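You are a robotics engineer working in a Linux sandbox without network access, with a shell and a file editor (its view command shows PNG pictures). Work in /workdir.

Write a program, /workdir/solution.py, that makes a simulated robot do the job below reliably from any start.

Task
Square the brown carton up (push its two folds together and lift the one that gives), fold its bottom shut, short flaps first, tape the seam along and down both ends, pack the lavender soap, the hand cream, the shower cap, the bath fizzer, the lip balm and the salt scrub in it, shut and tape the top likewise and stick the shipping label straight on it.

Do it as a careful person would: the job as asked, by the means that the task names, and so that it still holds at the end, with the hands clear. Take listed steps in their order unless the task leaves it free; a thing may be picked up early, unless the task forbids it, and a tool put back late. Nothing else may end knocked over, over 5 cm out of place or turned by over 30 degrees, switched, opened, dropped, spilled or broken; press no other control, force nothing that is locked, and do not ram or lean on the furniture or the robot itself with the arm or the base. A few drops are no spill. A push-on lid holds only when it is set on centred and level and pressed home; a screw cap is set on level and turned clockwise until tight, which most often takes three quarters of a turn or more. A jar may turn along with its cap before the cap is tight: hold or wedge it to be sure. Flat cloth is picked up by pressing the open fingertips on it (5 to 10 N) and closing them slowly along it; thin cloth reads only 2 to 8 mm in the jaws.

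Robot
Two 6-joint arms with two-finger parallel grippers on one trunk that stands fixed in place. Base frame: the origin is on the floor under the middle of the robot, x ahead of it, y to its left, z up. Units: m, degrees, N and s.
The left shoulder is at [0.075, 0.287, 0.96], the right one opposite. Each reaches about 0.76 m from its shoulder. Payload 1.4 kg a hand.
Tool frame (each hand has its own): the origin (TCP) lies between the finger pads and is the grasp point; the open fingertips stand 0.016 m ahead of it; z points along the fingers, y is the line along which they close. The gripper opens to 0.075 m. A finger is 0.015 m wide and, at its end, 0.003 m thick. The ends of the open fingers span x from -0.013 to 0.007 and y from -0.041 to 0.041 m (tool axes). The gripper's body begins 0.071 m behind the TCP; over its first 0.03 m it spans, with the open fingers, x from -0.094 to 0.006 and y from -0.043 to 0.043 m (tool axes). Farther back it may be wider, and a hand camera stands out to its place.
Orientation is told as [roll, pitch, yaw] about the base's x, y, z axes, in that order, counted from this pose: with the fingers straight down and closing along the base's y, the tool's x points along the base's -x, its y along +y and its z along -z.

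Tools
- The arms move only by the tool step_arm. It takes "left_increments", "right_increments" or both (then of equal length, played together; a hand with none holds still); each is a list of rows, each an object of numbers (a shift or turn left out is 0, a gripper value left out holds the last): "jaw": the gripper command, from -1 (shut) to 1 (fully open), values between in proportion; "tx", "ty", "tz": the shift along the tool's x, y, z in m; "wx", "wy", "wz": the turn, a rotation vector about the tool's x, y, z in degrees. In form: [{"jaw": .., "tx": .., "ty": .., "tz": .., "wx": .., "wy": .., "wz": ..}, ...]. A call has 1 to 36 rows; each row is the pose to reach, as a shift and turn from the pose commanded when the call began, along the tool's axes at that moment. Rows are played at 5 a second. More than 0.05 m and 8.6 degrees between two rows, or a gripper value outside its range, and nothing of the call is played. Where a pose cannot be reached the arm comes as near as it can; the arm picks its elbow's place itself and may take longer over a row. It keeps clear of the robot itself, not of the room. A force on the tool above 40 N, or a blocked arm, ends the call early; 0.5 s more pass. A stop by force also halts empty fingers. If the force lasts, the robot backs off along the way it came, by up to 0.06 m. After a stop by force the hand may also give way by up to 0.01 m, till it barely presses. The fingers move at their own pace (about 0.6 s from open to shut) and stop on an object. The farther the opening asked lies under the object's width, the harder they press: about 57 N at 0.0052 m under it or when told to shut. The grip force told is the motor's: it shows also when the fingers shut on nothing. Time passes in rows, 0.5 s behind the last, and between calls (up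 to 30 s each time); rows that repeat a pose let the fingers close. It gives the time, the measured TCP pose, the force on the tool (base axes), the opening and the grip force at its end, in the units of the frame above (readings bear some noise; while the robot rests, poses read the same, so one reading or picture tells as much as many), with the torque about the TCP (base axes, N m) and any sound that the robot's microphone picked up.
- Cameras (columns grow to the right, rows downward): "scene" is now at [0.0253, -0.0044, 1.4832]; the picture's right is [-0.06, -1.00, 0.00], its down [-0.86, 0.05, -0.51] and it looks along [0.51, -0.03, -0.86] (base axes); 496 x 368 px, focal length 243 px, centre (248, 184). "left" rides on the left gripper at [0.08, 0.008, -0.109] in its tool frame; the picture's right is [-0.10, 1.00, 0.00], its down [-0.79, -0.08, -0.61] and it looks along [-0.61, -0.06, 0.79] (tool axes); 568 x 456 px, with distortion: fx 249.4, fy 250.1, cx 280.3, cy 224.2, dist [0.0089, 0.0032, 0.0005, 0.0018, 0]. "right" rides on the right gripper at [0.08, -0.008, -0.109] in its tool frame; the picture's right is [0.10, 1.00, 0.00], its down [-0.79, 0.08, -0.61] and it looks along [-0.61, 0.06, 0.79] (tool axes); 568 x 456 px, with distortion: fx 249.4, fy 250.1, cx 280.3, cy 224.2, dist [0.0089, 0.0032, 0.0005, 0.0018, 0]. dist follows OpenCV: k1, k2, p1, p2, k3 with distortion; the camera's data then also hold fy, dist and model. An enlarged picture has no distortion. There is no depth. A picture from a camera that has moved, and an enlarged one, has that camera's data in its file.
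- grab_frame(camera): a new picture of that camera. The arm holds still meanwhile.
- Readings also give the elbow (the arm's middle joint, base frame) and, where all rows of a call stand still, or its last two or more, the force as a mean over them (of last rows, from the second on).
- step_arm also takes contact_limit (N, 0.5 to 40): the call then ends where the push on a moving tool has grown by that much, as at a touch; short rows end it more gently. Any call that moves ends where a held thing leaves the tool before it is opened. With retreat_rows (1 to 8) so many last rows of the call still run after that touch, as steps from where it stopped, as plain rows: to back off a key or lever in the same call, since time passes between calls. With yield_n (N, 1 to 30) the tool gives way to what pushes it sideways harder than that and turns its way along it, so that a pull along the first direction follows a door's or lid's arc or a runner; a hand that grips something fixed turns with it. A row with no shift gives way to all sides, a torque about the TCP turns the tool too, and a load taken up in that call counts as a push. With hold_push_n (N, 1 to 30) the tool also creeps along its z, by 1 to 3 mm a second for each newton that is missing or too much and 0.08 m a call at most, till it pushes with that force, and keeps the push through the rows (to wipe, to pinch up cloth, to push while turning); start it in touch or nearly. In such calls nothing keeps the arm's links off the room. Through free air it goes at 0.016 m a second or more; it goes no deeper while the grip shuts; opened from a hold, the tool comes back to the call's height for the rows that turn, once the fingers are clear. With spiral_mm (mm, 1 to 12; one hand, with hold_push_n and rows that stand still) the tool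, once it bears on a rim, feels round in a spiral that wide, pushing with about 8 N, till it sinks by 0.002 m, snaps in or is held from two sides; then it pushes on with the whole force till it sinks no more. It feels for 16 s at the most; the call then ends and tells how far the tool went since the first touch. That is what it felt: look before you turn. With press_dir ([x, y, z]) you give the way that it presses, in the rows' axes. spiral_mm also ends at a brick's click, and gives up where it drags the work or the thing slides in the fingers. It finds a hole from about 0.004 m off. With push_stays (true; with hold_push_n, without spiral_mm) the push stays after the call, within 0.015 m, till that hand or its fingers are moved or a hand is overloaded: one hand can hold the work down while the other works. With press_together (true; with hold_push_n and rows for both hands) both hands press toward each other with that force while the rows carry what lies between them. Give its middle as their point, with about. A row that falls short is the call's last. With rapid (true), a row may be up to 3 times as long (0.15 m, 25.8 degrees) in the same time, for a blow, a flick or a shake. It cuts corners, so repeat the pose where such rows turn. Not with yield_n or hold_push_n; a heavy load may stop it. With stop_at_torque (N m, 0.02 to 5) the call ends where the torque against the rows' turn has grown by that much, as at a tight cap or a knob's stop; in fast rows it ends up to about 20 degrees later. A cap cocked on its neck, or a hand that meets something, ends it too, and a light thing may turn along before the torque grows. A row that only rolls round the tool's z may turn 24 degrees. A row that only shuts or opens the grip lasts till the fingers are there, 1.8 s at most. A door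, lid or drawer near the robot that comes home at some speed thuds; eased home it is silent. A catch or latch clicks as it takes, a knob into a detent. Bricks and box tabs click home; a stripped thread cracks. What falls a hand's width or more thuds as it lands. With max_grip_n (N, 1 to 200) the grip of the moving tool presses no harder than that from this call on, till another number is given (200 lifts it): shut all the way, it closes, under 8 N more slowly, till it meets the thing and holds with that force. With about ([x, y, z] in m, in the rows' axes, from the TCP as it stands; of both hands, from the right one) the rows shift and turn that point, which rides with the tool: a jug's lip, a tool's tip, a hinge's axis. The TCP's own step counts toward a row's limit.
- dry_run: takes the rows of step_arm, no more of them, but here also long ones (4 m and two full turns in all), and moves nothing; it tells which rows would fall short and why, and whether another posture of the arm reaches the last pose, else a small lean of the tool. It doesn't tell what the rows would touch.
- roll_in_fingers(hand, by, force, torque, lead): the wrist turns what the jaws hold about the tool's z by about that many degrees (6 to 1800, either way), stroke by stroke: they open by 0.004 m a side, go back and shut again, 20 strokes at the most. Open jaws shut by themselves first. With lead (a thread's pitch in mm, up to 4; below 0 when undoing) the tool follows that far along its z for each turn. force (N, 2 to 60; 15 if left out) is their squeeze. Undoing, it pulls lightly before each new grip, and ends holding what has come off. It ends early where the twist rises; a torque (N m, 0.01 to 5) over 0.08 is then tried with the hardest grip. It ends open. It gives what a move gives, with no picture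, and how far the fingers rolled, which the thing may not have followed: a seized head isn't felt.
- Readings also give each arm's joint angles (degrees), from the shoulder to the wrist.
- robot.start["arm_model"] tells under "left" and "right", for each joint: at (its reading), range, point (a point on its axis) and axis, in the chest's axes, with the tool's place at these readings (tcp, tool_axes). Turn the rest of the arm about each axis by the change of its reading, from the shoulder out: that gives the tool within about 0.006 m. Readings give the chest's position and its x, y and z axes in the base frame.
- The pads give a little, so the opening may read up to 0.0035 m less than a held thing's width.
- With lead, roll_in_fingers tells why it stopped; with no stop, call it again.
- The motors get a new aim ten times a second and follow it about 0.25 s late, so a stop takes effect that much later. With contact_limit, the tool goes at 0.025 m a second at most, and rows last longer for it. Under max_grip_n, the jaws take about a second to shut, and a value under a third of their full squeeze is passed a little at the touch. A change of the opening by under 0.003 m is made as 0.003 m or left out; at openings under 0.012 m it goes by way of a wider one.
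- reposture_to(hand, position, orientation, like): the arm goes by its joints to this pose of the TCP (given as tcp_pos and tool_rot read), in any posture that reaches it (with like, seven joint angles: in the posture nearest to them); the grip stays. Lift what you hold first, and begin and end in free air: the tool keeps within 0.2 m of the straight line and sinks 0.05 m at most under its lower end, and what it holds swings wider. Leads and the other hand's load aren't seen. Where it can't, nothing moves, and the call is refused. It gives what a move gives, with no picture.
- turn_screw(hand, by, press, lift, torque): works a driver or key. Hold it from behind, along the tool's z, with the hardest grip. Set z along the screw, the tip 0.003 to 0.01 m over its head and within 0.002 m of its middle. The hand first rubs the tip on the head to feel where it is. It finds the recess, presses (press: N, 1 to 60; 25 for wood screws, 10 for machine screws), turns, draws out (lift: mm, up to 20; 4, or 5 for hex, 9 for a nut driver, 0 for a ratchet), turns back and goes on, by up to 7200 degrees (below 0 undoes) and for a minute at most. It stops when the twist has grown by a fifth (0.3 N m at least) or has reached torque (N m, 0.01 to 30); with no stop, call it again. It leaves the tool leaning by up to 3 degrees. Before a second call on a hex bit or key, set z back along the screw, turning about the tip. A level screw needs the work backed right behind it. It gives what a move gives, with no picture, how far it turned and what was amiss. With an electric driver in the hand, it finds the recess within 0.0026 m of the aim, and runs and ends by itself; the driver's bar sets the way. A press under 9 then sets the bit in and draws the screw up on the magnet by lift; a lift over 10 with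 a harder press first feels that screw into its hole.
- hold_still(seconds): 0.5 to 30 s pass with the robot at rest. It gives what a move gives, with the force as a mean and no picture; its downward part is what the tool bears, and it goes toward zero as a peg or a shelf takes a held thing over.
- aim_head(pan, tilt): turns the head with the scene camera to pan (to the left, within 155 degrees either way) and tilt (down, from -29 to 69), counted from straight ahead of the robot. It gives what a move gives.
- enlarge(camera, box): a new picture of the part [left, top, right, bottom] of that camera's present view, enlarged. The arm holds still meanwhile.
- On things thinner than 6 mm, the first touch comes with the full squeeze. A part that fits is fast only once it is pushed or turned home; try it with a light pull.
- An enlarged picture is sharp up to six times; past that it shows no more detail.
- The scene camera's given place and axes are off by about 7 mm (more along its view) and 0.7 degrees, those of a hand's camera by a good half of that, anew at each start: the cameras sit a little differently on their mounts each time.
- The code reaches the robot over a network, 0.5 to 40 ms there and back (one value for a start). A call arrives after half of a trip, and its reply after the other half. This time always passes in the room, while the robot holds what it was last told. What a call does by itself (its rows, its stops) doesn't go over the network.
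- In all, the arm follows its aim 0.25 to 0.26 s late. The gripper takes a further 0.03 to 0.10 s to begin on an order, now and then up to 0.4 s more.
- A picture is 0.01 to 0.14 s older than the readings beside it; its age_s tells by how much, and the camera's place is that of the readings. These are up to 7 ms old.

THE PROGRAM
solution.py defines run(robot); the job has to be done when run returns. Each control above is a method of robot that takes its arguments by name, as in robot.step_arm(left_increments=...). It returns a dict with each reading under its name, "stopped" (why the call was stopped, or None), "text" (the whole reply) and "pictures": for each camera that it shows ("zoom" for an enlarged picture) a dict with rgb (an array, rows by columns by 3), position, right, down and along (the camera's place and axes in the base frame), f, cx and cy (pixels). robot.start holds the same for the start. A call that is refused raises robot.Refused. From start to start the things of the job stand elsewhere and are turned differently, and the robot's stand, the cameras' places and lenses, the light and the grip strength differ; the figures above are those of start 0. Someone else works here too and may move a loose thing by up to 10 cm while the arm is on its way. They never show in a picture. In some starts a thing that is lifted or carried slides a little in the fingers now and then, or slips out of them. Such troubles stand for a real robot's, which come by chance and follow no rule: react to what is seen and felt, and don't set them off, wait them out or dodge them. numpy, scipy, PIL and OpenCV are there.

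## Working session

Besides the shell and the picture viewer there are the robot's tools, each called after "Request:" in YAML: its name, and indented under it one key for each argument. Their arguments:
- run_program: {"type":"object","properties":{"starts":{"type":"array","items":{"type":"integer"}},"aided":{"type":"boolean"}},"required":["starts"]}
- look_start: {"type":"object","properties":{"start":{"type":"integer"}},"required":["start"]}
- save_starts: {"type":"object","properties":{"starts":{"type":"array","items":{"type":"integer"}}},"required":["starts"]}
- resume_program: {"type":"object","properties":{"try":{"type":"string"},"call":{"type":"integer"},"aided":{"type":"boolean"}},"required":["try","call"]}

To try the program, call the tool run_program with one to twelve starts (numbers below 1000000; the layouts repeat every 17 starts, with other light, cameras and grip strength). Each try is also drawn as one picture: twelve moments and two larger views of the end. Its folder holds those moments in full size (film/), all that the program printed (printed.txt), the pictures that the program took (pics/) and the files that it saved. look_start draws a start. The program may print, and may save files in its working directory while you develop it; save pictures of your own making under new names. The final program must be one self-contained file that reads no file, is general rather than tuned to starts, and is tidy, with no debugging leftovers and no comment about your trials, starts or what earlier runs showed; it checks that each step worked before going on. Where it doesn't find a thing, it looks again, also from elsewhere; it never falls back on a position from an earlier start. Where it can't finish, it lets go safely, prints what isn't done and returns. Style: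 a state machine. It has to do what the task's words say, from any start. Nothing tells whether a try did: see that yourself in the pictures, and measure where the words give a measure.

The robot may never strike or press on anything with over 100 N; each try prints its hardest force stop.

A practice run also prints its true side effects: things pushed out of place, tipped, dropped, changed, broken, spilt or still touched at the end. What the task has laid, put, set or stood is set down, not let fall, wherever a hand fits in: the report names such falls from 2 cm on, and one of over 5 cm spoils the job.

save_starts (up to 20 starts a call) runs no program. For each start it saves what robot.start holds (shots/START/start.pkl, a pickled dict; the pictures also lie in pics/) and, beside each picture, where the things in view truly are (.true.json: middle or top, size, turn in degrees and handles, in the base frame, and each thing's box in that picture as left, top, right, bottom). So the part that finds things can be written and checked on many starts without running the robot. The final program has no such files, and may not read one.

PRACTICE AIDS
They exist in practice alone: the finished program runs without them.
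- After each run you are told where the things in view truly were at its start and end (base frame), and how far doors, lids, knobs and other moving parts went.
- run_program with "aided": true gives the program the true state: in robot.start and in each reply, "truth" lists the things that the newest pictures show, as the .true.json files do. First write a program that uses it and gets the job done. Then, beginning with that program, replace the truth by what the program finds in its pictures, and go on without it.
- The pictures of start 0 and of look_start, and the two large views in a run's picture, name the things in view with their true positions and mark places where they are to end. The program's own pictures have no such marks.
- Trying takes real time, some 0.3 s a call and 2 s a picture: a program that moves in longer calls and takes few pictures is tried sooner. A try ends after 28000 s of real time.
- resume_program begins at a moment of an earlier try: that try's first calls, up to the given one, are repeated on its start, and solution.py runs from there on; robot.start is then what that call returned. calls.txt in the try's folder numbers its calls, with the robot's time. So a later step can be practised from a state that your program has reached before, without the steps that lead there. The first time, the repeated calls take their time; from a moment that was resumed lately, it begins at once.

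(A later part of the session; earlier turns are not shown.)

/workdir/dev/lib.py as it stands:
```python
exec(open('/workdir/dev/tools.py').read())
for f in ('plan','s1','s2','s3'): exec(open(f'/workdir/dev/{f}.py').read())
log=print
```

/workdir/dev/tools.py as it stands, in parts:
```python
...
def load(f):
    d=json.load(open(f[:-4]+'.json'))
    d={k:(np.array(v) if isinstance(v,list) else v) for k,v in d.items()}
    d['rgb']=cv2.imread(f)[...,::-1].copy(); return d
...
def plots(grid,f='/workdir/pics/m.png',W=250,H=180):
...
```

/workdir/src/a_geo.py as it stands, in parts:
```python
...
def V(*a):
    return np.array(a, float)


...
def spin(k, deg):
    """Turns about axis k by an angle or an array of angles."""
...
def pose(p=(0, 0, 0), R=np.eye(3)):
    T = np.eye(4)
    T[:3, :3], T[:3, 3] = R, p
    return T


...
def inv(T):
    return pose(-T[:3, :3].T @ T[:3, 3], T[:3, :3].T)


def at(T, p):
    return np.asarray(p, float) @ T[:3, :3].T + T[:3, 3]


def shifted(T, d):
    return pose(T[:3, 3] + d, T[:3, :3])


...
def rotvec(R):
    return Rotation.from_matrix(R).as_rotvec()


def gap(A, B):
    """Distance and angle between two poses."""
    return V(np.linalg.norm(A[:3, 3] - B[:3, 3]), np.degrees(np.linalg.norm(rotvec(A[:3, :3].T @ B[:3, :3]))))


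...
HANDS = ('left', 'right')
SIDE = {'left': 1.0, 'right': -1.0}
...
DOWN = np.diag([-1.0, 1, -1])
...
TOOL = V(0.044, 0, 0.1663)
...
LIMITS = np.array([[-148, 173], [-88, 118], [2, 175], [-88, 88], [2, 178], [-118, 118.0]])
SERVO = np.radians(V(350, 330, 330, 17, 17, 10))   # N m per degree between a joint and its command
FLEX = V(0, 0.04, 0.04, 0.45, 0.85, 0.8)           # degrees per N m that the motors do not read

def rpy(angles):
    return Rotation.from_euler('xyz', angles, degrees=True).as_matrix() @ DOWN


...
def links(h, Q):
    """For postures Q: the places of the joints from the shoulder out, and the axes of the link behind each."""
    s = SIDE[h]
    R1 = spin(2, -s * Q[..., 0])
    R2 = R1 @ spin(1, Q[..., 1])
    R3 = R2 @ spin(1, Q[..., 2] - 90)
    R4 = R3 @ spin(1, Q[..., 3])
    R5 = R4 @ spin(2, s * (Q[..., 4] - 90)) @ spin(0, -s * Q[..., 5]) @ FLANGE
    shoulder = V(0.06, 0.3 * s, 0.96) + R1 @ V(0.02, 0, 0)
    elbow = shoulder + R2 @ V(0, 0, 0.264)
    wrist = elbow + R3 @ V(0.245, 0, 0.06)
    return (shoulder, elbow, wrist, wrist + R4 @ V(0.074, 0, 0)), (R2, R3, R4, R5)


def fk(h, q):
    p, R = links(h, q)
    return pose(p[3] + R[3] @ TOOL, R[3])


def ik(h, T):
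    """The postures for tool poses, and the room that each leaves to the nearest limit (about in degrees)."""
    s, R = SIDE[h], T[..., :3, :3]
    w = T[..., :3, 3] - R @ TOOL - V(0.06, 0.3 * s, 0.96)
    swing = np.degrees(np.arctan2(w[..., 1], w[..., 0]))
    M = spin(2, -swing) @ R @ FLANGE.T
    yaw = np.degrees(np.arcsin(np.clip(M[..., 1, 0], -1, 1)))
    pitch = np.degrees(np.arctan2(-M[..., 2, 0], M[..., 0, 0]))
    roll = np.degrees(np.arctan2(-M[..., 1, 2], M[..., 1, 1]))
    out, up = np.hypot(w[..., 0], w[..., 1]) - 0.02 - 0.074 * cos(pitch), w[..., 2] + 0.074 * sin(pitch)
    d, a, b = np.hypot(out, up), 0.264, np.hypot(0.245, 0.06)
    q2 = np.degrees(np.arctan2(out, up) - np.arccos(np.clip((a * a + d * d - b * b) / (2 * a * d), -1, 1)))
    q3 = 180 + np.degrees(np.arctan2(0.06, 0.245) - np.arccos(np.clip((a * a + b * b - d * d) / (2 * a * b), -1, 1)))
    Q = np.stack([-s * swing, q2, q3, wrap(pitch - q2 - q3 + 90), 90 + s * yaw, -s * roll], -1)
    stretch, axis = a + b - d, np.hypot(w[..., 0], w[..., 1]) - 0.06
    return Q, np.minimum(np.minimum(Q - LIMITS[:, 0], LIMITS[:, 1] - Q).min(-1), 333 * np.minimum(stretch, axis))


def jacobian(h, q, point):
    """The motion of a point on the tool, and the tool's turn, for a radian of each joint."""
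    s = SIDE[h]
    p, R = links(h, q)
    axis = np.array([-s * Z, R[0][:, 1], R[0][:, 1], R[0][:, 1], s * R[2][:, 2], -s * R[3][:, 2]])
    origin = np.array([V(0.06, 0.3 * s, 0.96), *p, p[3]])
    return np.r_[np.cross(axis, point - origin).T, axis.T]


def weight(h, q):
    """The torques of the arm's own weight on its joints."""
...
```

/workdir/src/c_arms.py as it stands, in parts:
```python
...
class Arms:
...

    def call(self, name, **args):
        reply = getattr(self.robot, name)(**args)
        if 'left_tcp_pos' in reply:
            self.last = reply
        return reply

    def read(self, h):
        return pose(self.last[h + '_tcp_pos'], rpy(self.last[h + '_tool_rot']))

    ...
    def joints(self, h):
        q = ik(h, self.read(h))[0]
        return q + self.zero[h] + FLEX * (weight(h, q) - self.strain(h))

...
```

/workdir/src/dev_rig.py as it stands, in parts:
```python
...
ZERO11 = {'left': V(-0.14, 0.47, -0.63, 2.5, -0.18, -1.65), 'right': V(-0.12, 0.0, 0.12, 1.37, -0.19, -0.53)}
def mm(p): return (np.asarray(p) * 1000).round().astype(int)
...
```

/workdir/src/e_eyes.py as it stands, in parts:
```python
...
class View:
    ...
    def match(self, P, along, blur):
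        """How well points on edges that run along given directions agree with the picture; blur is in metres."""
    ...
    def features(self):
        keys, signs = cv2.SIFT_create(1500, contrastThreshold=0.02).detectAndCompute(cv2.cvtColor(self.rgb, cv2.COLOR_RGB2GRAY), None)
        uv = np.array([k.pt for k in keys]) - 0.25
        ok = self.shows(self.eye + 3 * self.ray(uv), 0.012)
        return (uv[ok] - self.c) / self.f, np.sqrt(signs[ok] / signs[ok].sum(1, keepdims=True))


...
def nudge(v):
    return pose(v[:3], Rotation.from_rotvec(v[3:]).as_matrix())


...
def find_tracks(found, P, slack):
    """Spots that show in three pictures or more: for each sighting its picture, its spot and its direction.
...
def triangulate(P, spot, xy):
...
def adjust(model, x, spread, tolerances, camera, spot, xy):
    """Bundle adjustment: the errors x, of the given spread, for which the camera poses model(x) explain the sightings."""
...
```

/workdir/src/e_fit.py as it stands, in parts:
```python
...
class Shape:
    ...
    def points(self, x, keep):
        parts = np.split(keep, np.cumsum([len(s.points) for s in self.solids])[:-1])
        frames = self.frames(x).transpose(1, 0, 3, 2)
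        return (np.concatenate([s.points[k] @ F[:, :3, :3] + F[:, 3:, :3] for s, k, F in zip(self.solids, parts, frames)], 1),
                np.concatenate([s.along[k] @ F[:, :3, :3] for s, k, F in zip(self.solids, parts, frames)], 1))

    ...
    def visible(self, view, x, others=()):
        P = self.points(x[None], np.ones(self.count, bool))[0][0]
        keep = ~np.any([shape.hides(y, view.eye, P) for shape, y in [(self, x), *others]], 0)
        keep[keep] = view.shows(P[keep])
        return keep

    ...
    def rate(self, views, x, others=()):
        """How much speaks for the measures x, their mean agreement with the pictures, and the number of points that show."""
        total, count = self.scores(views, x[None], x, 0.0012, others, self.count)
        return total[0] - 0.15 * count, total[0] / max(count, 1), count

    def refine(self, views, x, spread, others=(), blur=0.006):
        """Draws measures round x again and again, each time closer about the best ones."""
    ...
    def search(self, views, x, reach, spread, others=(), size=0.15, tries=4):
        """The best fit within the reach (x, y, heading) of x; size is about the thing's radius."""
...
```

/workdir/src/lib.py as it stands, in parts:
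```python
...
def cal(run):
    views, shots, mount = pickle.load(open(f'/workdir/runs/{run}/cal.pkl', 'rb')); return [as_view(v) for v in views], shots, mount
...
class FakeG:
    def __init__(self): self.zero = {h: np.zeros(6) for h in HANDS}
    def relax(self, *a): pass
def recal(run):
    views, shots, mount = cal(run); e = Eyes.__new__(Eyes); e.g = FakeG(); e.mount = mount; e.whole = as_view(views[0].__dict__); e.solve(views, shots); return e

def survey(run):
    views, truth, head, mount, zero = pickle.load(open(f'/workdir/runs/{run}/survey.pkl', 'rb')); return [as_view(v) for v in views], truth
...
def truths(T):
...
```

```bash
cd /workdir; for s in 11 4 2 7; do echo $s; cat runs/071_start$s/log.txt; done
```

```text
11
   adjust 4817 median 0.4 [220 216 162  65 209 196 161 178  99  91 221  39 232 150 180 104  67 180 130 165 204 125 142 180 147] rest [0.3 0.4 0.4 1.7 1.1 1.4] [0 2 2 2 1 2 2 2 2 1 2 2 1 1 1 2 1 1 1 2 1 2 5 4 3]
   adjust 5417 median 0.47 [246 204 151  57 183 195 152 189  87  99 207  66 235 141 161  99  80 154 120 163 203 124 135 182 137] rest [0.4 0.6 0.5 2.1 1.3 1.5] [0 3 3 4 1 1 2 2 3 2 2 2 2 1 1 4 2 1 1 2 2 2 6 3 4]
   calib head [ 6 -2 11] [-1.01  0.75  0.1 ] left [-0.04  0.6  -0.57  2.43 -0.15 -1.67] [1 1 0] right [-0.08 -0.09  0.39  1.14 -0.3  -0.4 ] [-1 -4 -4]
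took 99.70922446250916 9.558007674 62.0
4
   adjust 3553 median 0.4 [292 170 106  56 117 127  88 145  57  88 136  52 186 112 121  80  28  92  38  97 155 108  60 162  80] rest [0.8 0.5 0.8 2.4 1.8 2.1] [2 2 3 3 4 2 3 4 3 2 2 2 2 1 3 5 3 3 2 2 3 3 4 3 2]
   adjust 4116 median 0.42 [337 170  95  54 127 134 103 164  50  98 139  78 178 114 119  77  56  94  46 106 172 120  58 176  82] rest [1.1 0.7 1.1 2.6 1.9 2.2] [2 2 4 2 5 2 4 4 4 2 4 1 2 2 3 5 5 3 2 3 4 3 7 2 3]
   calib head [-5 -4  3] [0.36 1.88 2.42] left [ 2.37 -0.06 -0.81 -2.52 -2.54 -1.49] [-1  1  3] right [-2.91  0.39 -0.4   5.53  1.27 -2.1 ] [ 1 -6  3]
took 98.93096899986267 8.183875916 62.5
2
   adjust 3539 median 0.43 [134 110 132  76 137 129 101 115  47 113 127 109 173  86 103 115  20 106  81 117 153 140  70 164 101] rest [0.4 0.4 0.3 1.6 1.5 2.2] [1 1 4 2 2 2 2 4 2 2 2 2 2 1 2 2 2 2 3 2 3 2 5 1 3]
   adjust 4591 median 0.53 [181 116 156  80 133 123 112 122  49 116 144 119 198  94 105 118  51 113  91 134 174 145  85 174 108] rest [0.6 0.5 0.6 2.  1.5 2.4] [1 1 3 2 3 3 3 3 3 4 2 3 2 3 3 2 2 2 3 2 4 2 4 1 6]
   calib head [-7 -9 27] [-1.29 -0.34 -0.34] left [-1.33  0.7  -0.23  1.53 -0.81 -2.33] [ 0  0 -4] right [ 1.53  0.1   0.23 -1.63  1.02  3.25] [-2  1 -2]
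took 94.75694370269775 8.763405917 60.2
7
   adjust 4733 median 0.41 [192 164 168 107 138 179 122 180  87 170 193  94 211 157 154 142  50 157 127 138 184 183 106 185 153] rest [0.4 0.4 0.4 1.9 1.7 1.9] [1 2 4 1 1 1 4 3 1 1 2 2 3 1 3 1 3 2 1 3 3 4 3 5 3]
   adjust 5434 median 0.43 [223 170 174 106 150 183 117 192  94 165 203 117 221 150 148 139  74 153 144 152 210 180 120 187 149] rest [0.4 0.5 0.5 2.3 1.8 1.9] [1 3 3 1 2 1 4 3 2 1 2 2 3 2 3 3 3 3 1 3 3 5 4 5 5]
   calib head [ 4 -8 16] [-1.77 -0.06  0.4 ] left [ 0.3   0.09  0.37 -3.2  -1.41  1.4 ] [ 3 -1  3] right [-0.33  0.07  0.42 -1.28  2.07 -0.06] [ 3 -3 -2]
took 100.86421465873718 9.093248733 59.6
```

```bash
cd /workdir; cat > /tmp/t1.py <<'E'
exec(open('/workdir/src/lib.py').read())
import time
for s in (11,4,2,7):
    views,T=survey(f'071_start{s}'); tr=truths(T); out=[]
    for n,k in (('gun',1),('carton',2),('tray',3),('feeder',4)):
        if n not in tr: continue
        shape,x=tr[n]; t=time.time()
        sp=np.zeros(len(x)); sp[:3]=.006,.006,2
        y=shape.refine([views[k]],x,sp); out.append(f'{n} {mm((y-x)[:2])} {y[2]-x[2]:.1f} r{shape.rate([views[k]],y)[1]:.2f} {time.time()-t:.1f}s')
    print(s,*out,sep=' | ')
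print({k:v for k,v in T['brown carton'].items()})
E
python3 /tmp/t1.py; cat runs/071_start11/pics/*scene.json | head -30 | cut -c1-600; ls runs/071_start11/pics | head -50 | tr '\n' ' '
```

```text
11 | gun [-6  5] 0.7 r0.65 0.4s | carton [-10   0] -0.2 r0.66 0.3s | tray [-14   2] 0.3 r0.76 0.3s | feeder [-13   1] 0.1 r0.58 0.3s
4 | gun [ 21 -20] 0.5 r0.55 0.4s | carton [ -5 -16] -3.6 r0.66 0.3s | tray [-24 -16] -2.6 r0.77 0.3s | feeder [ 0 -9] 2.3 r0.23 0.3s
2 | gun [-11   5] 0.5 r0.70 0.3s | carton [-11   1] 1.0 r0.67 0.3s | tray [-6 13] 1.3 r0.62 0.3s | feeder [-17   3] -0.2 r0.50 0.3s
7 | gun [  9 -14] -0.6 r0.73 0.3s | carton [ 3 -8] -0.6 r0.65 0.3s | tray [-6 -6] -0.1 r0.74 0.3s | feeder [  0 -15] 0.1 r0.54 0.3s
{'name': 'brown carton', 'centre': [0.478, 0.2, 0.742], 'size': [0.22, 0.101, 0.004], 'yaw': -88.0, 'tilt': 0, 'foot_top_z': [0.74, 0.743]}
{"position": [0.0206, -0.0162, 1.4804], "right": [-0.2362, -0.9717, 0.0], "down": [-0.8554, 0.208, -0.4744], "along": [0.461, -0.1121, -0.8803], "f": 239.0, "cx": 248.0, "cy": 184.0, "age_s": 0.083}{"position": [0.0307, 0.0001, 1.4888], "right": [0.0011, -1.0, 0.0], "down": [-0.8198, -0.0009, -0.5726], "along": [0.5726, 0.0006, -0.8198], "f": 239.0, "cx": 248.0, "cy": 184.0, "age_s": 0.074}
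000_left.json 000_left.png 000_right.json 000_right.png 000_scene.json 000_scene.png 002_scene.json 002_scene.png 006_zoom.json 006_zoom.png 007_zoom.json 007_zoom.png 008_zoom.json 008_zoom.png 009_zoom.json 009_zoom.png 011_left.json 011_left.png 012_right.json 012_right.png 015_left.json 015_left.png 016_right.json 016_right.png 018_left.json 018_left.png 019_right.json 019_right.png 022_left.json 022_left.png 023_right.json 023_right.png 025_left.json 025_left.png 026_right.json 026_right.png 029_left.json 029_left.png 030_right.json 030_right.png 032_left.json 032_left.png 033_right.json 033_right.png 036_left.json 036_left.png 037_right.json 037_right.png 040_left.json 040_left.png 
```

```bash
cd /workdir; ls shots | tr '\n' ' '; cat > /tmp/t2.py <<'E'
exec(open('/workdir/src/lib.py').read())
for s in sorted(os.listdir('/workdir/shots'),key=int)[:17]:
    d=pickle.load(open(f'/workdir/shots/{s}/start.pkl','rb'))
    R=np.array(d['chest axes']).T if 'chest axes' in d else None
    e=[gap(fk(h,np.delete(d[h+'_joint angles'],2)),pose(d[h+'_tcp_pos'],rpy(d[h+'_tool_rot']))) for h in HANDS]
    print(s,d.get('chest position'),np.degrees(rotvec(R)).round(2),*e, d['arm_model']['left'] if s=='xx' else '')
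print([k for k in d])
E
python3 /tmp/t2.py
```

```text
0 1 10 11 12 13 14 15 16 2 3 4 5 6 7 8 9 0 [-0.0002, -0.0, 0.9601] [ 0.    0.   -0.01] [0.0003 0.0866] [0.0004 0.045 ] 
1 [0.0001, 0.0001, 0.96] [ 0.    0.   -0.01] [0.0005 0.0399] [0.0002 0.049 ] 
2 [-0.0, -0.0, 0.9599] [ 0.    0.   -0.01] [0.0004 0.1043] [0.0003 0.0483] 
3 [0.0, -0.0, 0.96] [ 0.    0.   -0.01] [0.0002 0.0711] [0.0004 0.111 ] 
4 [0.0, 0.0001, 0.9601] [ 0.    0.   -0.01] [0.0005 0.1012] [0.0005 0.0689] 
5 [-0.0001, -0.0001, 0.9601] [ 0.    0.   -0.01] [0.0005 0.0799] [0.0003 0.0508] 
6 [-0.0001, -0.0002, 0.9599] [ 0.    0.   -0.01] [0.0002 0.0665] [0.0002 0.0723] 
7 [0.0001, 0.0001, 0.96] [ 0.    0.   -0.01] [0.0005 0.1026] [0.0003 0.0639] 
8 [-0.0, 0.0001, 0.96] [ 0.    0.   -0.01] [0.0002 0.0536] [0.0003 0.0481] 
9 [-0.0001, -0.0002, 0.9601] [ 0.    0.   -0.01] [0.0004 0.0492] [0.0004 0.03  ] 
10 [0.0, 0.0002, 0.9602] [ 0.    0.   -0.01] [0.0003 0.1044] [0.0004 0.047 ] 
11 [0.0001, -0.0, 0.9599] [ 0.    0.   -0.01] [0.0002 0.0783] [0.0005 0.1088] 
12 [-0.0001, -0.0001, 0.96] [ 0.    0.   -0.01] [0.0004 0.0562] [0.0001 0.0694] 
13 [0.0001, 0.0, 0.9602] [ 0.    0.   -0.01] [0.0004 0.1012] [0.0002 0.0169] 
14 [-0.0001, 0.0001, 0.96] [ 0.    0.   -0.01] [0.0002 0.0896] [0.0002 0.0735] 
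15 [0.0001, -0.0001, 0.96] [0. 0. 0.] [0.0004 0.1264] [0.0003 0.0359] 
16 [-0.0001, -0.0001, 0.9599] [ 0.    0.   -0.01] [0.0002 0.0277] [0.0003 0.1135] 
['stopped', 'text', 't', 'left_tcp_pos', 'left_tool_rot', 'left_force', 'left_wrist_torque', 'left_width', 'left_finger_force', 'left_joint angles', 'left_elbow', 'right_tcp_pos', 'right_tool_rot', 'right_force', 'right_wrist_torque', 'right_width', 'right_finger_force', 'right_joint angles', 'right_elbow', 'chest position', 'chest axes', 'head pan, tilt', 'pictures', 'arm_model']
```

```bash
cd /workdir; cat > /tmp/t3.py <<'E'
exec(open('/workdir/src/lib.py').read())
import sys
from scipy.optimize import least_squares
for s in (4,7):
    run=f'071_start{s}'
    views,shots,mount=cal(run); e=recal(run); _,T=survey(run); tr=truths(T)
    for v,(h,q) in zip(views[4:],shots):
        v.T=fk(h,q+e.g.zero[h])@e.mount[h]; v.eye=v.T[:3,3]
    for v in views[:4]: v.T=e.whole.T; v.eye=v.T[:3,3]
    for name,vs in (('head',views[1:4]),('left',views[4::2]),('right',views[5::2])):
        out=[]
        for n in ('gun','carton','tray','feeder'):
            shape,x=tr[n]; sp=np.zeros(len(x)); sp[:3]=.006,.006,2
            y=shape.search(vs,x,(.04,.04,5),sp,tries=2); r=shape.rate(vs,y); out.append(f'{n} {mm((y-x)[:2])} {y[2]-x[2]:.1f} r{r[1]:.2f} n{r[2]}')
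        print(s,name,*out,sep=' | ')
        for v in vs: v.nearest=None
E
python3 /tmp/t3.py
```

```text
   adjust 3553 median 0.4 [292 170 106  56 117 127  88 145  57  88 136  52 186 112 121  80  28  92  38  97 155 108  60 162  80] rest [0.8 0.5 0.8 2.4 1.8 2.1] [2 2 3 3 4 2 3 4 3 2 2 2 2 1 3 5 3 3 2 2 3 3 4 3 2]
   adjust 4116 median 0.42 [337 170  95  54 127 134 103 164  50  98 139  78 178 114 119  77  56  94  46 106 172 120  58 176  82] rest [1.1 0.7 1.1 2.6 1.9 2.2] [2 2 4 2 5 2 4 4 4 2 4 1 2 2 3 5 5 3 2 3 4 3 7 2 3]
   calib head [-5 -4  3] [0.36 1.88 2.42] left [ 2.37 -0.06 -0.81 -2.52 -2.54 -1.49] [-1  1  3] right [-2.91  0.39 -0.4   5.53  1.27 -2.1 ] [ 1 -6  3]
4 | head | gun [ 18 -25] -2.1 r0.65 n269 | carton [ -3 -15] -3.9 r0.62 n512 | tray [-25 -19] -2.7 r0.77 n118 | feeder [  3 -28] -3.4 r0.63 n374
4 | left | gun [ 17 -27] -2.4 r0.56 n894 | carton [ -3 -19] -3.5 r0.46 n2459 | tray [-25 -17] -2.9 r0.61 n627 | feeder [  3 -28] -3.8 r0.52 n1372
4 | right | gun [ 17 -23] -1.9 r0.53 n1857 | carton [ -3 -18] -3.4 r0.37 n2358 | tray [-26 -17] -2.4 r0.66 n403 | feeder [  1 -28] -2.6 r0.60 n1446
   adjust 4733 median 0.41 [192 164 168 107 138 179 122 180  87 170 193  94 211 157 154 142  50 157 127 138 184 183 106 185 153] rest [0.4 0.4 0.4 1.9 1.7 1.9] [1 2 4 1 1 1 4 3 1 1 2 2 3 1 3 1 3 2 1 3 3 4 3 5 3]
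   adjust 5434 median 0.43 [223 170 174 106 150 183 117 192  94 165 203 117 221 150 148 139  74 153 144 152 210 180 120 187 149] rest [0.4 0.5 0.5 2.3 1.8 1.9] [1 3 3 1 2 1 4 3 2 1 2 2 3 2 3 3 3 3 1 3 3 5 4 5 5]
   calib head [ 4 -8 16] [-1.77 -0.06  0.4 ] left [ 0.3   0.09  0.37 -3.2  -1.41  1.4 ] [ 3 -1  3] right [-0.33  0.07  0.42 -1.28  2.07 -0.06] [ 3 -3 -2]
7 | head | gun [ 10 -13] 0.2 r0.72 n269 | carton [  4 -13] -0.8 r0.62 n710 | tray [-7 -6] -1.2 r0.74 n204 | feeder [  0 -15] -0.0 r0.63 n243
7 | left | gun [  8 -27] -3.5 r0.34 n948 | carton [  3 -11] -0.7 r0.30 n2585 | tray [-7 -1] -0.4 r0.55 n971 | feeder [-11 -19] 3.5 r0.34 n1290
7 | right | gun [  4 -29] -1.2 r0.46 n1626 | carton [  2 -21] -1.6 r0.40 n3063 | tray [-5 -5] -0.4 r0.45 n771 | feeder [ -9 -32] 1.6 r0.47 n1480
```

```bash
cd /workdir; cat > /tmp/t4.py <<'E'
exec(open('/workdir/src/lib.py').read())
import sys
def solve2(run):
    views,shots,mount=cal(run); T0=views[0].T.copy(); SH={h:pose([.06,.3*SIDE[h],.96]) for h in HANDS}
    def parts(x):
        E=dict(zip(HANDS,x[6:].reshape(2,3,6)))
        return T0@nudge(x[:6]),{h:np.degrees(e[0]) for h,e in E.items()},{h:mount[h]@nudge(e[1]) for h,e in E.items()},{h:SH[h]@nudge(e[2])@inv(SH[h]) for h,e in E.items()}
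    def model(x):
        head,zero,m,b=parts(x); return np.array([head]+[b[h]@fk(h,q+zero[h])@m[h] for h,q in shots])
    found,x=[v.features() for v in views],np.zeros(42); camera=np.maximum(np.arange(len(views))-3,0)
    arm=[1e-4,.01,.01,.04,.04,.06]+[.005]*3+[.008]*3+[.01]*3+[.01]*3
    for slack,tol in ((0.2,np.geomspace(20,1,12)),(0.016,np.geomspace(2,.6,12)),(0.01,np.geomspace(1,.6,12))):
        picture,spot,xy=find_tracks(found,model(x)[camera],slack); x=adjust(model,x,V(*[.012]*3,*[.015]*3,*arm,*arm),tol,camera[picture],spot,xy)
    P=model(x)[camera]
    for v,p in zip(views,P): v.T=p; v.eye=p[:3,3]
    _,T=survey(run); tr=truths(T); items=[]
    for v in views[1:]:
        for n in ('gun','carton','tray','feeder'):
            shape,y=tr[n]; k=shape.visible(v,y,[tr[m] for m in ('gun','carton','tray','feeder') if m!=n]); k[::2]=False
            if k.sum()>20: items.append((v,*[a[0] for a in shape.points(y[None],k)]))
    rng=np.random.default_rng(0); g=np.zeros(6); w=V(*[.008]*3,*[.012]*3); C=pose([.45,.1,.75])
    for blur in np.geomspace(.012,.001,14):
        rows=g+w*rng.normal(size=(250,6)); G=np.array([C@nudge(r)@inv(C) for r in rows]); RT=G[:,:3,:3].transpose(0,2,1)
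        tot=sum(v.match(p@RT+G[:,None,:3,3],d@RT,blur).sum(1) for v,p,d in items); b=rows[np.argsort(-tot)[:20]]; g,w=b.mean(0),.7*b.std(0)+.4*w
    G=C@nudge(g)@inv(C); head,zero,m,b=parts(x)
    def six(D): return f'{(D[:3,3]*1000).round(1)} {np.degrees(rotvec(D[:3,:3])).round(2)}'
    print(run,'score',(tot.max()/sum(len(p) for _,p,_ in items)).round(2),'gauge',six(nudge(g)))
    print('   head in truth',six(inv(T0)@inv(G)@head))
    for h in HANDS: print('  ',h,'base',six(inv(SH[h])@inv(G)@b[h]@SH[h]),'zero',zero[h].round(2),'mount',six(inv(mount[h])@m[h]))
for s in sys.argv[1:]: solve2(s)
E
python3 /tmp/t4.py 071_start4 071_start7 071_start11 071_start2 | cut -c1-220 | sed 's/adjust.*rest/rest/'
```

```text
   rest [0.5 0.4 0.4 1.8 1.3 1.8] [0 1 2 2 2 2 0 4 3 1 1 2 1 1 4 4 2 2 1 2 3 3 4 3 1]
   rest [0.6 0.5 0.4 2.3 1.3 1.8] [0 2 2 1 1 2 1 4 3 2 1 2 1 2 3 4 3 2 2 4 4 3 6 2 1]
   rest [0.6 0.5 0.5 2.3 1.2 1.8] [0 2 2 1 1 2 1 4 4 2 2 2 1 2 3 4 3 2 2 4 4 2 6 3 1]
071_start4 score 0.5 gauge [-11.3  -8.6   3. ] [-0.05  0.05 -1.01]
   head in truth [-0.8 -8.6  5.3] [ 0.4  -0.26 -0.26]
   left base [-13.6  -0.5   5.1] [0.17 0.07 1.1 ] zero [-0.    0.02 -0.52 -2.92 -2.52 -1.52] mount [-0.7  0.4  4.1] [ 0.36 -0.15 -0.07]
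   right base [26.4  1.1 -4.4] [-0.26 -0.21  0.61] zero [-0.   -0.05 -0.5   6.    1.07 -1.77] mount [ 0.4 -4.8  1.8] [ 0.71  0.04 -0.01]
   rest [0.3 0.3 0.3 1.8 1.4 1.9] [1 2 3 1 2 2 2 3 2 1 2 2 3 2 3 2 1 2 1 3 2 3 3 3 3]
   rest [0.4 0.4 0.5 2.1 1.4 1.9] [1 2 3 2 2 2 2 2 3 1 1 3 2 1 3 4 1 2 1 4 2 3 3 3 4]
   rest [0.4 0.4 0.5 2.  1.5 1.9] [1 2 3 2 2 1 2 2 2 1 2 3 2 2 3 4 1 2 1 4 2 3 3 4 4]
071_start7 score 0.5 gauge [-3.3 -7.5  0.4] [-0.17 -0.16 -0.82]
   head in truth [ 3.4 -6.5  6.8] [-1.51 -0.74 -0.41]
   left base [-9.9  0.3  7. ] [ 0.12 -0.19  0.83] zero [-0.   -0.12  0.33 -3.06 -1.44  1.36] mount [ 2.5 -0.4  3.1] [0.05 0.19 0.06]
   right base [1.9 2.6 6.8] [ 0.07 -0.45  0.72] zero [-0.   -0.05  0.67 -1.32  2.05 -0.04] mount [ 3.3 -2.8 -1.9] [0.22 0.32 0.17]
   rest [0.2 0.3 0.3 1.7 1.  1.2] [0 1 2 2 2 2 2 2 2 1 2 2 1 1 1 2 1 2 1 1 1 1 4 3 3]
   rest [0.3 0.4 0.3 2.1 1.3 1.3] [0 2 2 3 1 1 2 2 2 2 2 2 1 2 1 4 2 2 1 2 2 1 5 2 3]
   rest [0.4 0.5 0.3 2.1 1.3 1.2] [0 2 2 4 1 1 2 2 2 2 2 2 1 2 1 5 2 2 1 2 2 1 5 2 4]
071_start11 score 0.48 gauge [-18.    2.3   5.6] [-0.04 -0.07 -0.27]
   head in truth [10.7 -9.  15.7] [-0.73  0.52 -0.14]
   left base [ 9.7 -5.3  1.2] [ 0.18 -0.26  0.42] zero [-0.    0.25 -0.48  2.66 -0.22 -1.61] mount [ 0.6  1.4 -0.1] [ 0.28 -0.05 -0.02]
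   right base [12.  -2.7  3.1] [ 0.09 -0.22  0.22] zero [-0.   -0.18  0.62  1.02 -0.28 -0.42] mount [-1.1 -3.9 -3.7] [0.01 0.03 0.04]
   rest [0.4 0.4 0.3 1.5 1.5 2.2] [0 1 4 2 1 2 3 4 2 2 2 2 3 2 1 1 2 2 3 2 3 3 5 1 2]
   rest [0.5 0.5 0.5 1.9 1.5 2.2] [0 1 3 3 2 2 2 3 2 4 3 2 3 3 2 2 2 2 3 2 4 3 4 1 5]
   rest [0.5 0.5 0.6 1.9 1.5 2.2] [0 1 3 3 1 2 2 3 2 3 3 2 3 3 2 2 2 2 4 2 3 2 4 1 5]
071_start2 score 0.49 gauge [-12.1  -3.1   2.2] [-0.11  0.44 -0.43]
   head in truth [-1.9 -5.8 19.4] [-0.51 -0.07  0.31]
   left base [ 5.1 -2.7  2.2] [ 0.04 -0.9   0.5 ] zero [-0.    0.75 -0.34  1.6  -0.8  -2.31] mount [ 0.2 -0.  -4.3] [-0.01 -0.18 -0.09]
   right base [-4.2 -4.1  3.7] [ 0.24 -0.85  0.78] zero [ 0.    0.32  0.22 -1.79  1.1   3.14] mount [-2.1  0.8 -1.6] [0.59 0.06 0.17]
```

```bash
cd /workdir
python3 - <<'E'
import re
p='/workdir/src/a_geo.py'; s=open(p).read()
s=s.replace("""FLEX = V(0, 0.04""","""SHOULDER = {h: V(0.06, 0.3 * s, 0.96) for h, s in SIDE.items()}
SHIFT = {h: np.zeros(3) for h in HANDS}            # how far each arm's foot truly lies from that
ZERO = {h: np.zeros(6) for h in HANDS}             # and each joint from its reading; both are measured at the start
FLEX = V(0, 0.04""")
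s=s.replace("shoulder = V(0.06, 0.3 * s, 0.96) + R1","shoulder = SHOULDER[h] + SHIFT[h] + R1")
s=s.replace("R @ TOOL - V(0.06, 0.3 * s, 0.96)","R @ TOOL - SHOULDER[h] - SHIFT[h]")
s=s.replace("np.array([V(0.06, 0.3 * s, 0.96), *p, p[3]])","np.array([SHOULDER[h] + SHIFT[h], *p, p[3]])")
s=s.replace("""    return Q, np.minimum(np.minimum(Q - LIMITS[:, 0], LIMITS[:, 1] - Q).min(-1), 333 * np.minimum(stretch, axis))""",
"""    turning = np.minimum(Q - ZERO[h] - LIMITS[:, 0], LIMITS[:, 1] + ZERO[h] - Q).min(-1)
    return Q, np.minimum(turning, 333 * np.minimum(stretch, axis))""")
# keep the two comment lines about stiffness together
s=s.replace("""SERVO = np.radians(V(350, 330, 330, 17, 17, 10))   # N m per degree between a joint and its command
""","")
s=s.replace("FLEX = V(0, 0.04","SERVO = np.radians(V(350, 330, 330, 17, 17, 10))   # N m per degree between a joint and its command\nFLEX = V(0, 0.04")
open(p,'w').write(s)
p='/workdir/src/c_arms.py'; s=open(p).read()
s=s.replace("        self.zero = {h: np.zeros(6) for h in HANDS}\n","")
s=s.replace("self.zero[h]","ZERO[h]")
s=s.replace("return pose(self.last[h + '_tcp_pos'], rpy","return pose(self.last[h + '_tcp_pos'] + SHIFT[h], rpy")
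s=s.replace("""    def call(self, name, **args):""","""    def correct(self, h, shift, zero):
        self.sent[h] = shifted(self.sent[h], shift)
        SHIFT[h] += shift
        ZERO[h] += zero
        self.relax(h)

    def call(self, name, **args):""")
open(p,'w').write(s)
E
cat > /tmp/t5.py <<'E'
exec(open('/workdir/src/lib.py').read())
import sys
def six(D): return f'{(D[:3,3]*1000).round(1)} {np.degrees(rotvec(D[:3,:3])).round(2)}'
def gauge(views,T):
    tr=truths(T); items=[]; names=[n for n in ('gun','carton','tray','feeder') if n in tr]
    for v in views:
        for n in names:
            shape,y=tr[n]; k=shape.visible(v,y,[tr[m] for m in names if m!=n]); k[::2]=False
            if k.sum()>20: items.append((v,*[a[0] for a in shape.points(y[None],k)]))
    rng=np.random.default_rng(0); g=np.zeros(6); w=V(*[.008]*3,*[.012]*3); C=pose([.45,.1,.75])
    for blur in np.geomspace(.012,.001,14):
        rows=g+w*rng.normal(size=(250,6)); G=np.array([C@nudge(r)@inv(C) for r in rows]); RT=G[:,:3,:3].transpose(0,2,1)
        tot=sum(v.match(p@RT+G[:,None,:3,3],d@RT,blur).sum(1) for v,p,d in items); b=rows[np.argsort(-tot)[:20]]; g,w=b.mean(0),.7*b.std(0)+.4*w
    return C@nudge(g)@inv(C),six(nudge(g)),(tot.max()/sum(len(p) for _,p,_ in items)).round(2)
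grid=[]
for run in sys.argv[1:]:
    views,shots,mount=cal(run); T0=views[0].T.copy()
    def parts(x):
        E=dict(zip(HANDS,x[6:].reshape(2,15)))
        return T0@nudge(x[:6]),{h:np.degrees(e[:6]) for h,e in E.items()},{h:mount[h]@nudge(e[6:12]) for h,e in E.items()},{h:e[12:] for h,e in E.items()}
    def model(x):
        head,zero,m,b=parts(x); return np.array([head]+[shifted(fk(h,q+zero[h]),b[h])@m[h] for h,q in shots])
    found,x=[v.features() for v in views],np.zeros(36); camera=np.maximum(np.arange(len(views))-3,0)
    arm=[.01,.01,.01,.05,.04,.06]+[.005]*3+[.008]*3+[.015,.01,.008]
    for slack,tol in ((0.2,np.geomspace(20,1,12)),(0.016,np.geomspace(2,.6,12))):
        picture,spot,xy=find_tracks(found,model(x)[camera],slack); x=adjust(model,x,V(*[.012]*3,*[.015]*3,*arm,*arm),tol,camera[picture],spot,xy)
    P=model(x)[camera]
    for v,p in zip(views,P): v.T=p; v.eye=p[:3,3]
    G,txt,sc=gauge(views[1:],survey(run)[1]); head,zero,m,b=parts(x)
    print(run,sc,'gauge',txt,*[f'{h} {mm(b[h])} {zero[h].round(2)}' for h in HANDS])
    pts=triangulate(P[picture],spot,xy); q=np.einsum('nji,nj->ni',P[picture,:3,:3],pts[spot]-P[picture,:3,3]); miss=np.linalg.norm(q[:,:2]/q[:,2:]-xy,axis=1)*250
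    worst=np.zeros(len(pts)); np.maximum.at(worst,spot,miss); p=at(inv(G),pts); ok=(worst<1.5)&(p[:,0]>.1)&(p[:,0]<1.1)&(abs(p[:,1])<.9)&(abs(p[:,2]-.75)<.03)
    print('   n',ok.sum(),np.histogram(p[ok,2],np.arange(.73,.765,.002))[0])
    grid.append([[(p[ok,0],p[ok,2])],[(p[ok,1],p[ok,2])],[(-p[ok,1],p[ok,0])]])
plots(grid,W=330,H=200)
E
python3 /tmp/t5.py 071_start4 071_start7 071_start11 071_start2 | cut -c1-220 | sed 's/adjust.*rest/rest/'
```

```text
   rest [0.5 0.4 0.4 2.4 1.7 2. ] [0 1 2 2 2 1 3 4 3 2 1 2 2 1 3 3 3 2 2 2 3 4 5 5 1]
   rest [0.7 0.5 0.4 2.7 1.8 2. ] [0 3 3 1 2 2 3 4 4 3 2 2 2 3 3 4 4 2 2 2 4 4 8 5 1]
071_start4 0.49 gauge [-17.6  -7.1   1.5] [ 0.09  0.02 -0.99] left [-28  -2   7] [-0.22  0.21 -0.56 -2.91 -2.44 -1.62] right [ 3  0 -3] [-0.3  -0.03 -0.59  6.05  1.15 -1.97]
   n 51 [0 1 1 1 0 0 2 4 1 3 5 6 5 0 1 2 1]
   rest [0.3 0.3 0.4 1.9 1.8 1.9] [1 2 4 1 2 1 4 3 1 1 2 2 3 2 3 2 3 2 1 3 3 3 3 4 3]
   rest [0.4 0.4 0.5 2.2 1.8 1.9] [1 2 3 1 2 2 4 2 2 1 2 2 3 2 3 3 3 2 1 4 3 4 4 5 4]
071_start7 0.49 gauge [-14.2  -5.3  -3.7] [-0.1   0.28 -0.76] left [-20   1   5] [-0.08 -0.07  0.42 -3.11 -1.43  1.4 ] right [-17   3   6] [-0.04 -0.01  0.54 -1.3   2.07 -0.11]
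   n 78 [0 0 1 1 1 1 1 4 7 1 5 9 8 6 2 1 6]
   rest [0.2 0.3 0.3 1.7 1.1 1.2] [0 1 2 2 2 2 3 1 2 1 2 1 1 1 1 3 1 1 1 2 1 1 4 3 2]
   rest [0.3 0.4 0.3 2.1 1.3 1.3] [0 2 2 4 2 1 3 1 3 2 2 2 1 2 1 5 2 1 1 2 2 1 5 2 3]
071_start11 0.47 gauge [-24.1   1.8   1.1] [-0.16  0.27 -0.28] left [-13  -1   4] [-0.15  0.33 -0.54  2.63 -0.2  -1.64] right [-13   2   7] [-0.09 -0.15  0.59  1.06 -0.28 -0.47]
   n 70 [0 0 0 0 1 3 2 1 8 6 3 8 5 9 4 4 0]
   rest [0.4 0.4 0.3 1.5 1.4 2.3] [1 1 4 2 1 2 2 4 2 2 2 1 2 1 2 1 2 2 3 3 3 2 5 1 3]
   rest [0.6 0.6 0.6 1.9 1.4 2.3] [1 1 3 2 2 3 2 3 2 3 2 2 2 3 3 2 2 3 3 2 4 2 4 1 6]
071_start2 0.48 gauge [-24.9  -3.5  -3. ] [-0.1   0.82 -0.45] left [-15  -2   5] [-0.01  0.69 -0.34  1.63 -0.83 -2.28] right [-29  -4   8] [ 0.29  0.3   0.25 -1.82  1.06  3.23]
   n 87 [0 2 0 4 3 4 2 5 2 2 4 9 6 4 3 2 6]
```

```bash
cd /workdir; cat > /tmp/t6.py <<'E'
exec(open('/workdir/src/lib.py').read())
D={4:[([-13.6,-.5,5.1],[.17,.07,1.1],[0,.02,-.52,-2.92,-2.52,-1.52]),([26.4,1.1,-4.4],[-.26,-.21,.61],[0,-.05,-.5,6,1.07,-1.77])],
7:[([-9.9,.3,7],[.12,-.19,.83],[0,-.12,.33,-3.06,-1.44,1.36]),([1.9,2.6,6.8],[.07,-.45,.72],[0,-.05,.67,-1.32,2.05,-.04])],
11:[([9.7,-5.3,1.2],[.18,-.26,.42],[0,.25,-.48,2.66,-.22,-1.61]),([12,-2.7,3.1],[.09,-.22,.22],[0,-.18,.62,1.02,-.28,-.42])],
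2:[([5.1,-2.7,2.2],[.04,-.9,.5],[0,.75,-.34,1.6,-.8,-2.31]),([-4.2,-4.1,3.7],[.24,-.85,.78],[0,.32,.22,-1.79,1.1,3.14])]}
def true(h,q,d):
    SH=pose(SHOULDER[h]); return SH@nudge(np.r_[V(*d[0])/1000,np.radians(d[1])])@inv(SH)@fk(h,q+V(*d[2]))
for s,dd in D.items():
    st=pickle.load(open(f'/workdir/shots/{s}/start.pkl','rb'))
    for h,d in zip(HANDS,dd):
        q=np.delete(st[h+'_joint angles'],2); q0=ik(h,pose([.4,.25*SIDE[h],.85],DOWN))[0]
        print(s,h,q,*[mm(true(h,k+FLEX*weight(h,k),d)[:3,3]-fk(h,k)[:3,3]) for k in (q,q0)])
for h,d in zip(HANDS,D[11]):
    for p,R in (([.42,0,.9],DOWN),([.4,.4*SIDE[h],.77],DOWN),([.55,.2*SIDE[h],.82],spin(1,-54)@DOWN)):
        q=ik(h,pose(p,R))[0]; print(h,p,mm(true(h,q,d)[:3,3]-fk(h,q+ZERO11[h])[:3,3]))
E
python3 /tmp/t6.py
```

```text
4 left [49.  27.2 70.6 82.1 90.2 48.7] [ -4 -10   3] [ 0 -1  2]
4 right [-5.6 14.3 93.7 71.6 90.3 -5.9] [3 2 3] [ 4 -3  2]
7 left [32.7 18.7 82.5 78.7 89.7 32.4] [ 0 -6  3] [ 0 -1  3]
7 right [-32.7   5.  105.   69.8  90.4 -32.4] [ 2 -1  4] [3 1 4]
11 left [44.2 17.2 89.9 72.6 90.2 43.9] [4 4 1] [ 0 -1  3]
11 right [17.3 15.1 92.7 71.9 89.6 17. ] [ 4 -4  2] [ 3 -2  2]
2 left [14.3 11.2 86.1 82.4 90.1 14.1] [-1  0  4] [-1  1  3]
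2 right [-25.5   5.1  95.2  79.7  90.4 -25.2] [ 2 -4  2] [1 1 2]
left [0.42, 0, 0.9] [11 -3  3]
left [0.4, 0.4, 0.77] [ 9 -3  4]
left [0.55, 0.2, 0.82] [10 -2  4]
right [0.42, 0, 0.9] [10  0  4]
right [0.4, -0.4, 0.77] [12  0  4]
right [0.55, -0.2, 0.82] [10  0  5]
```

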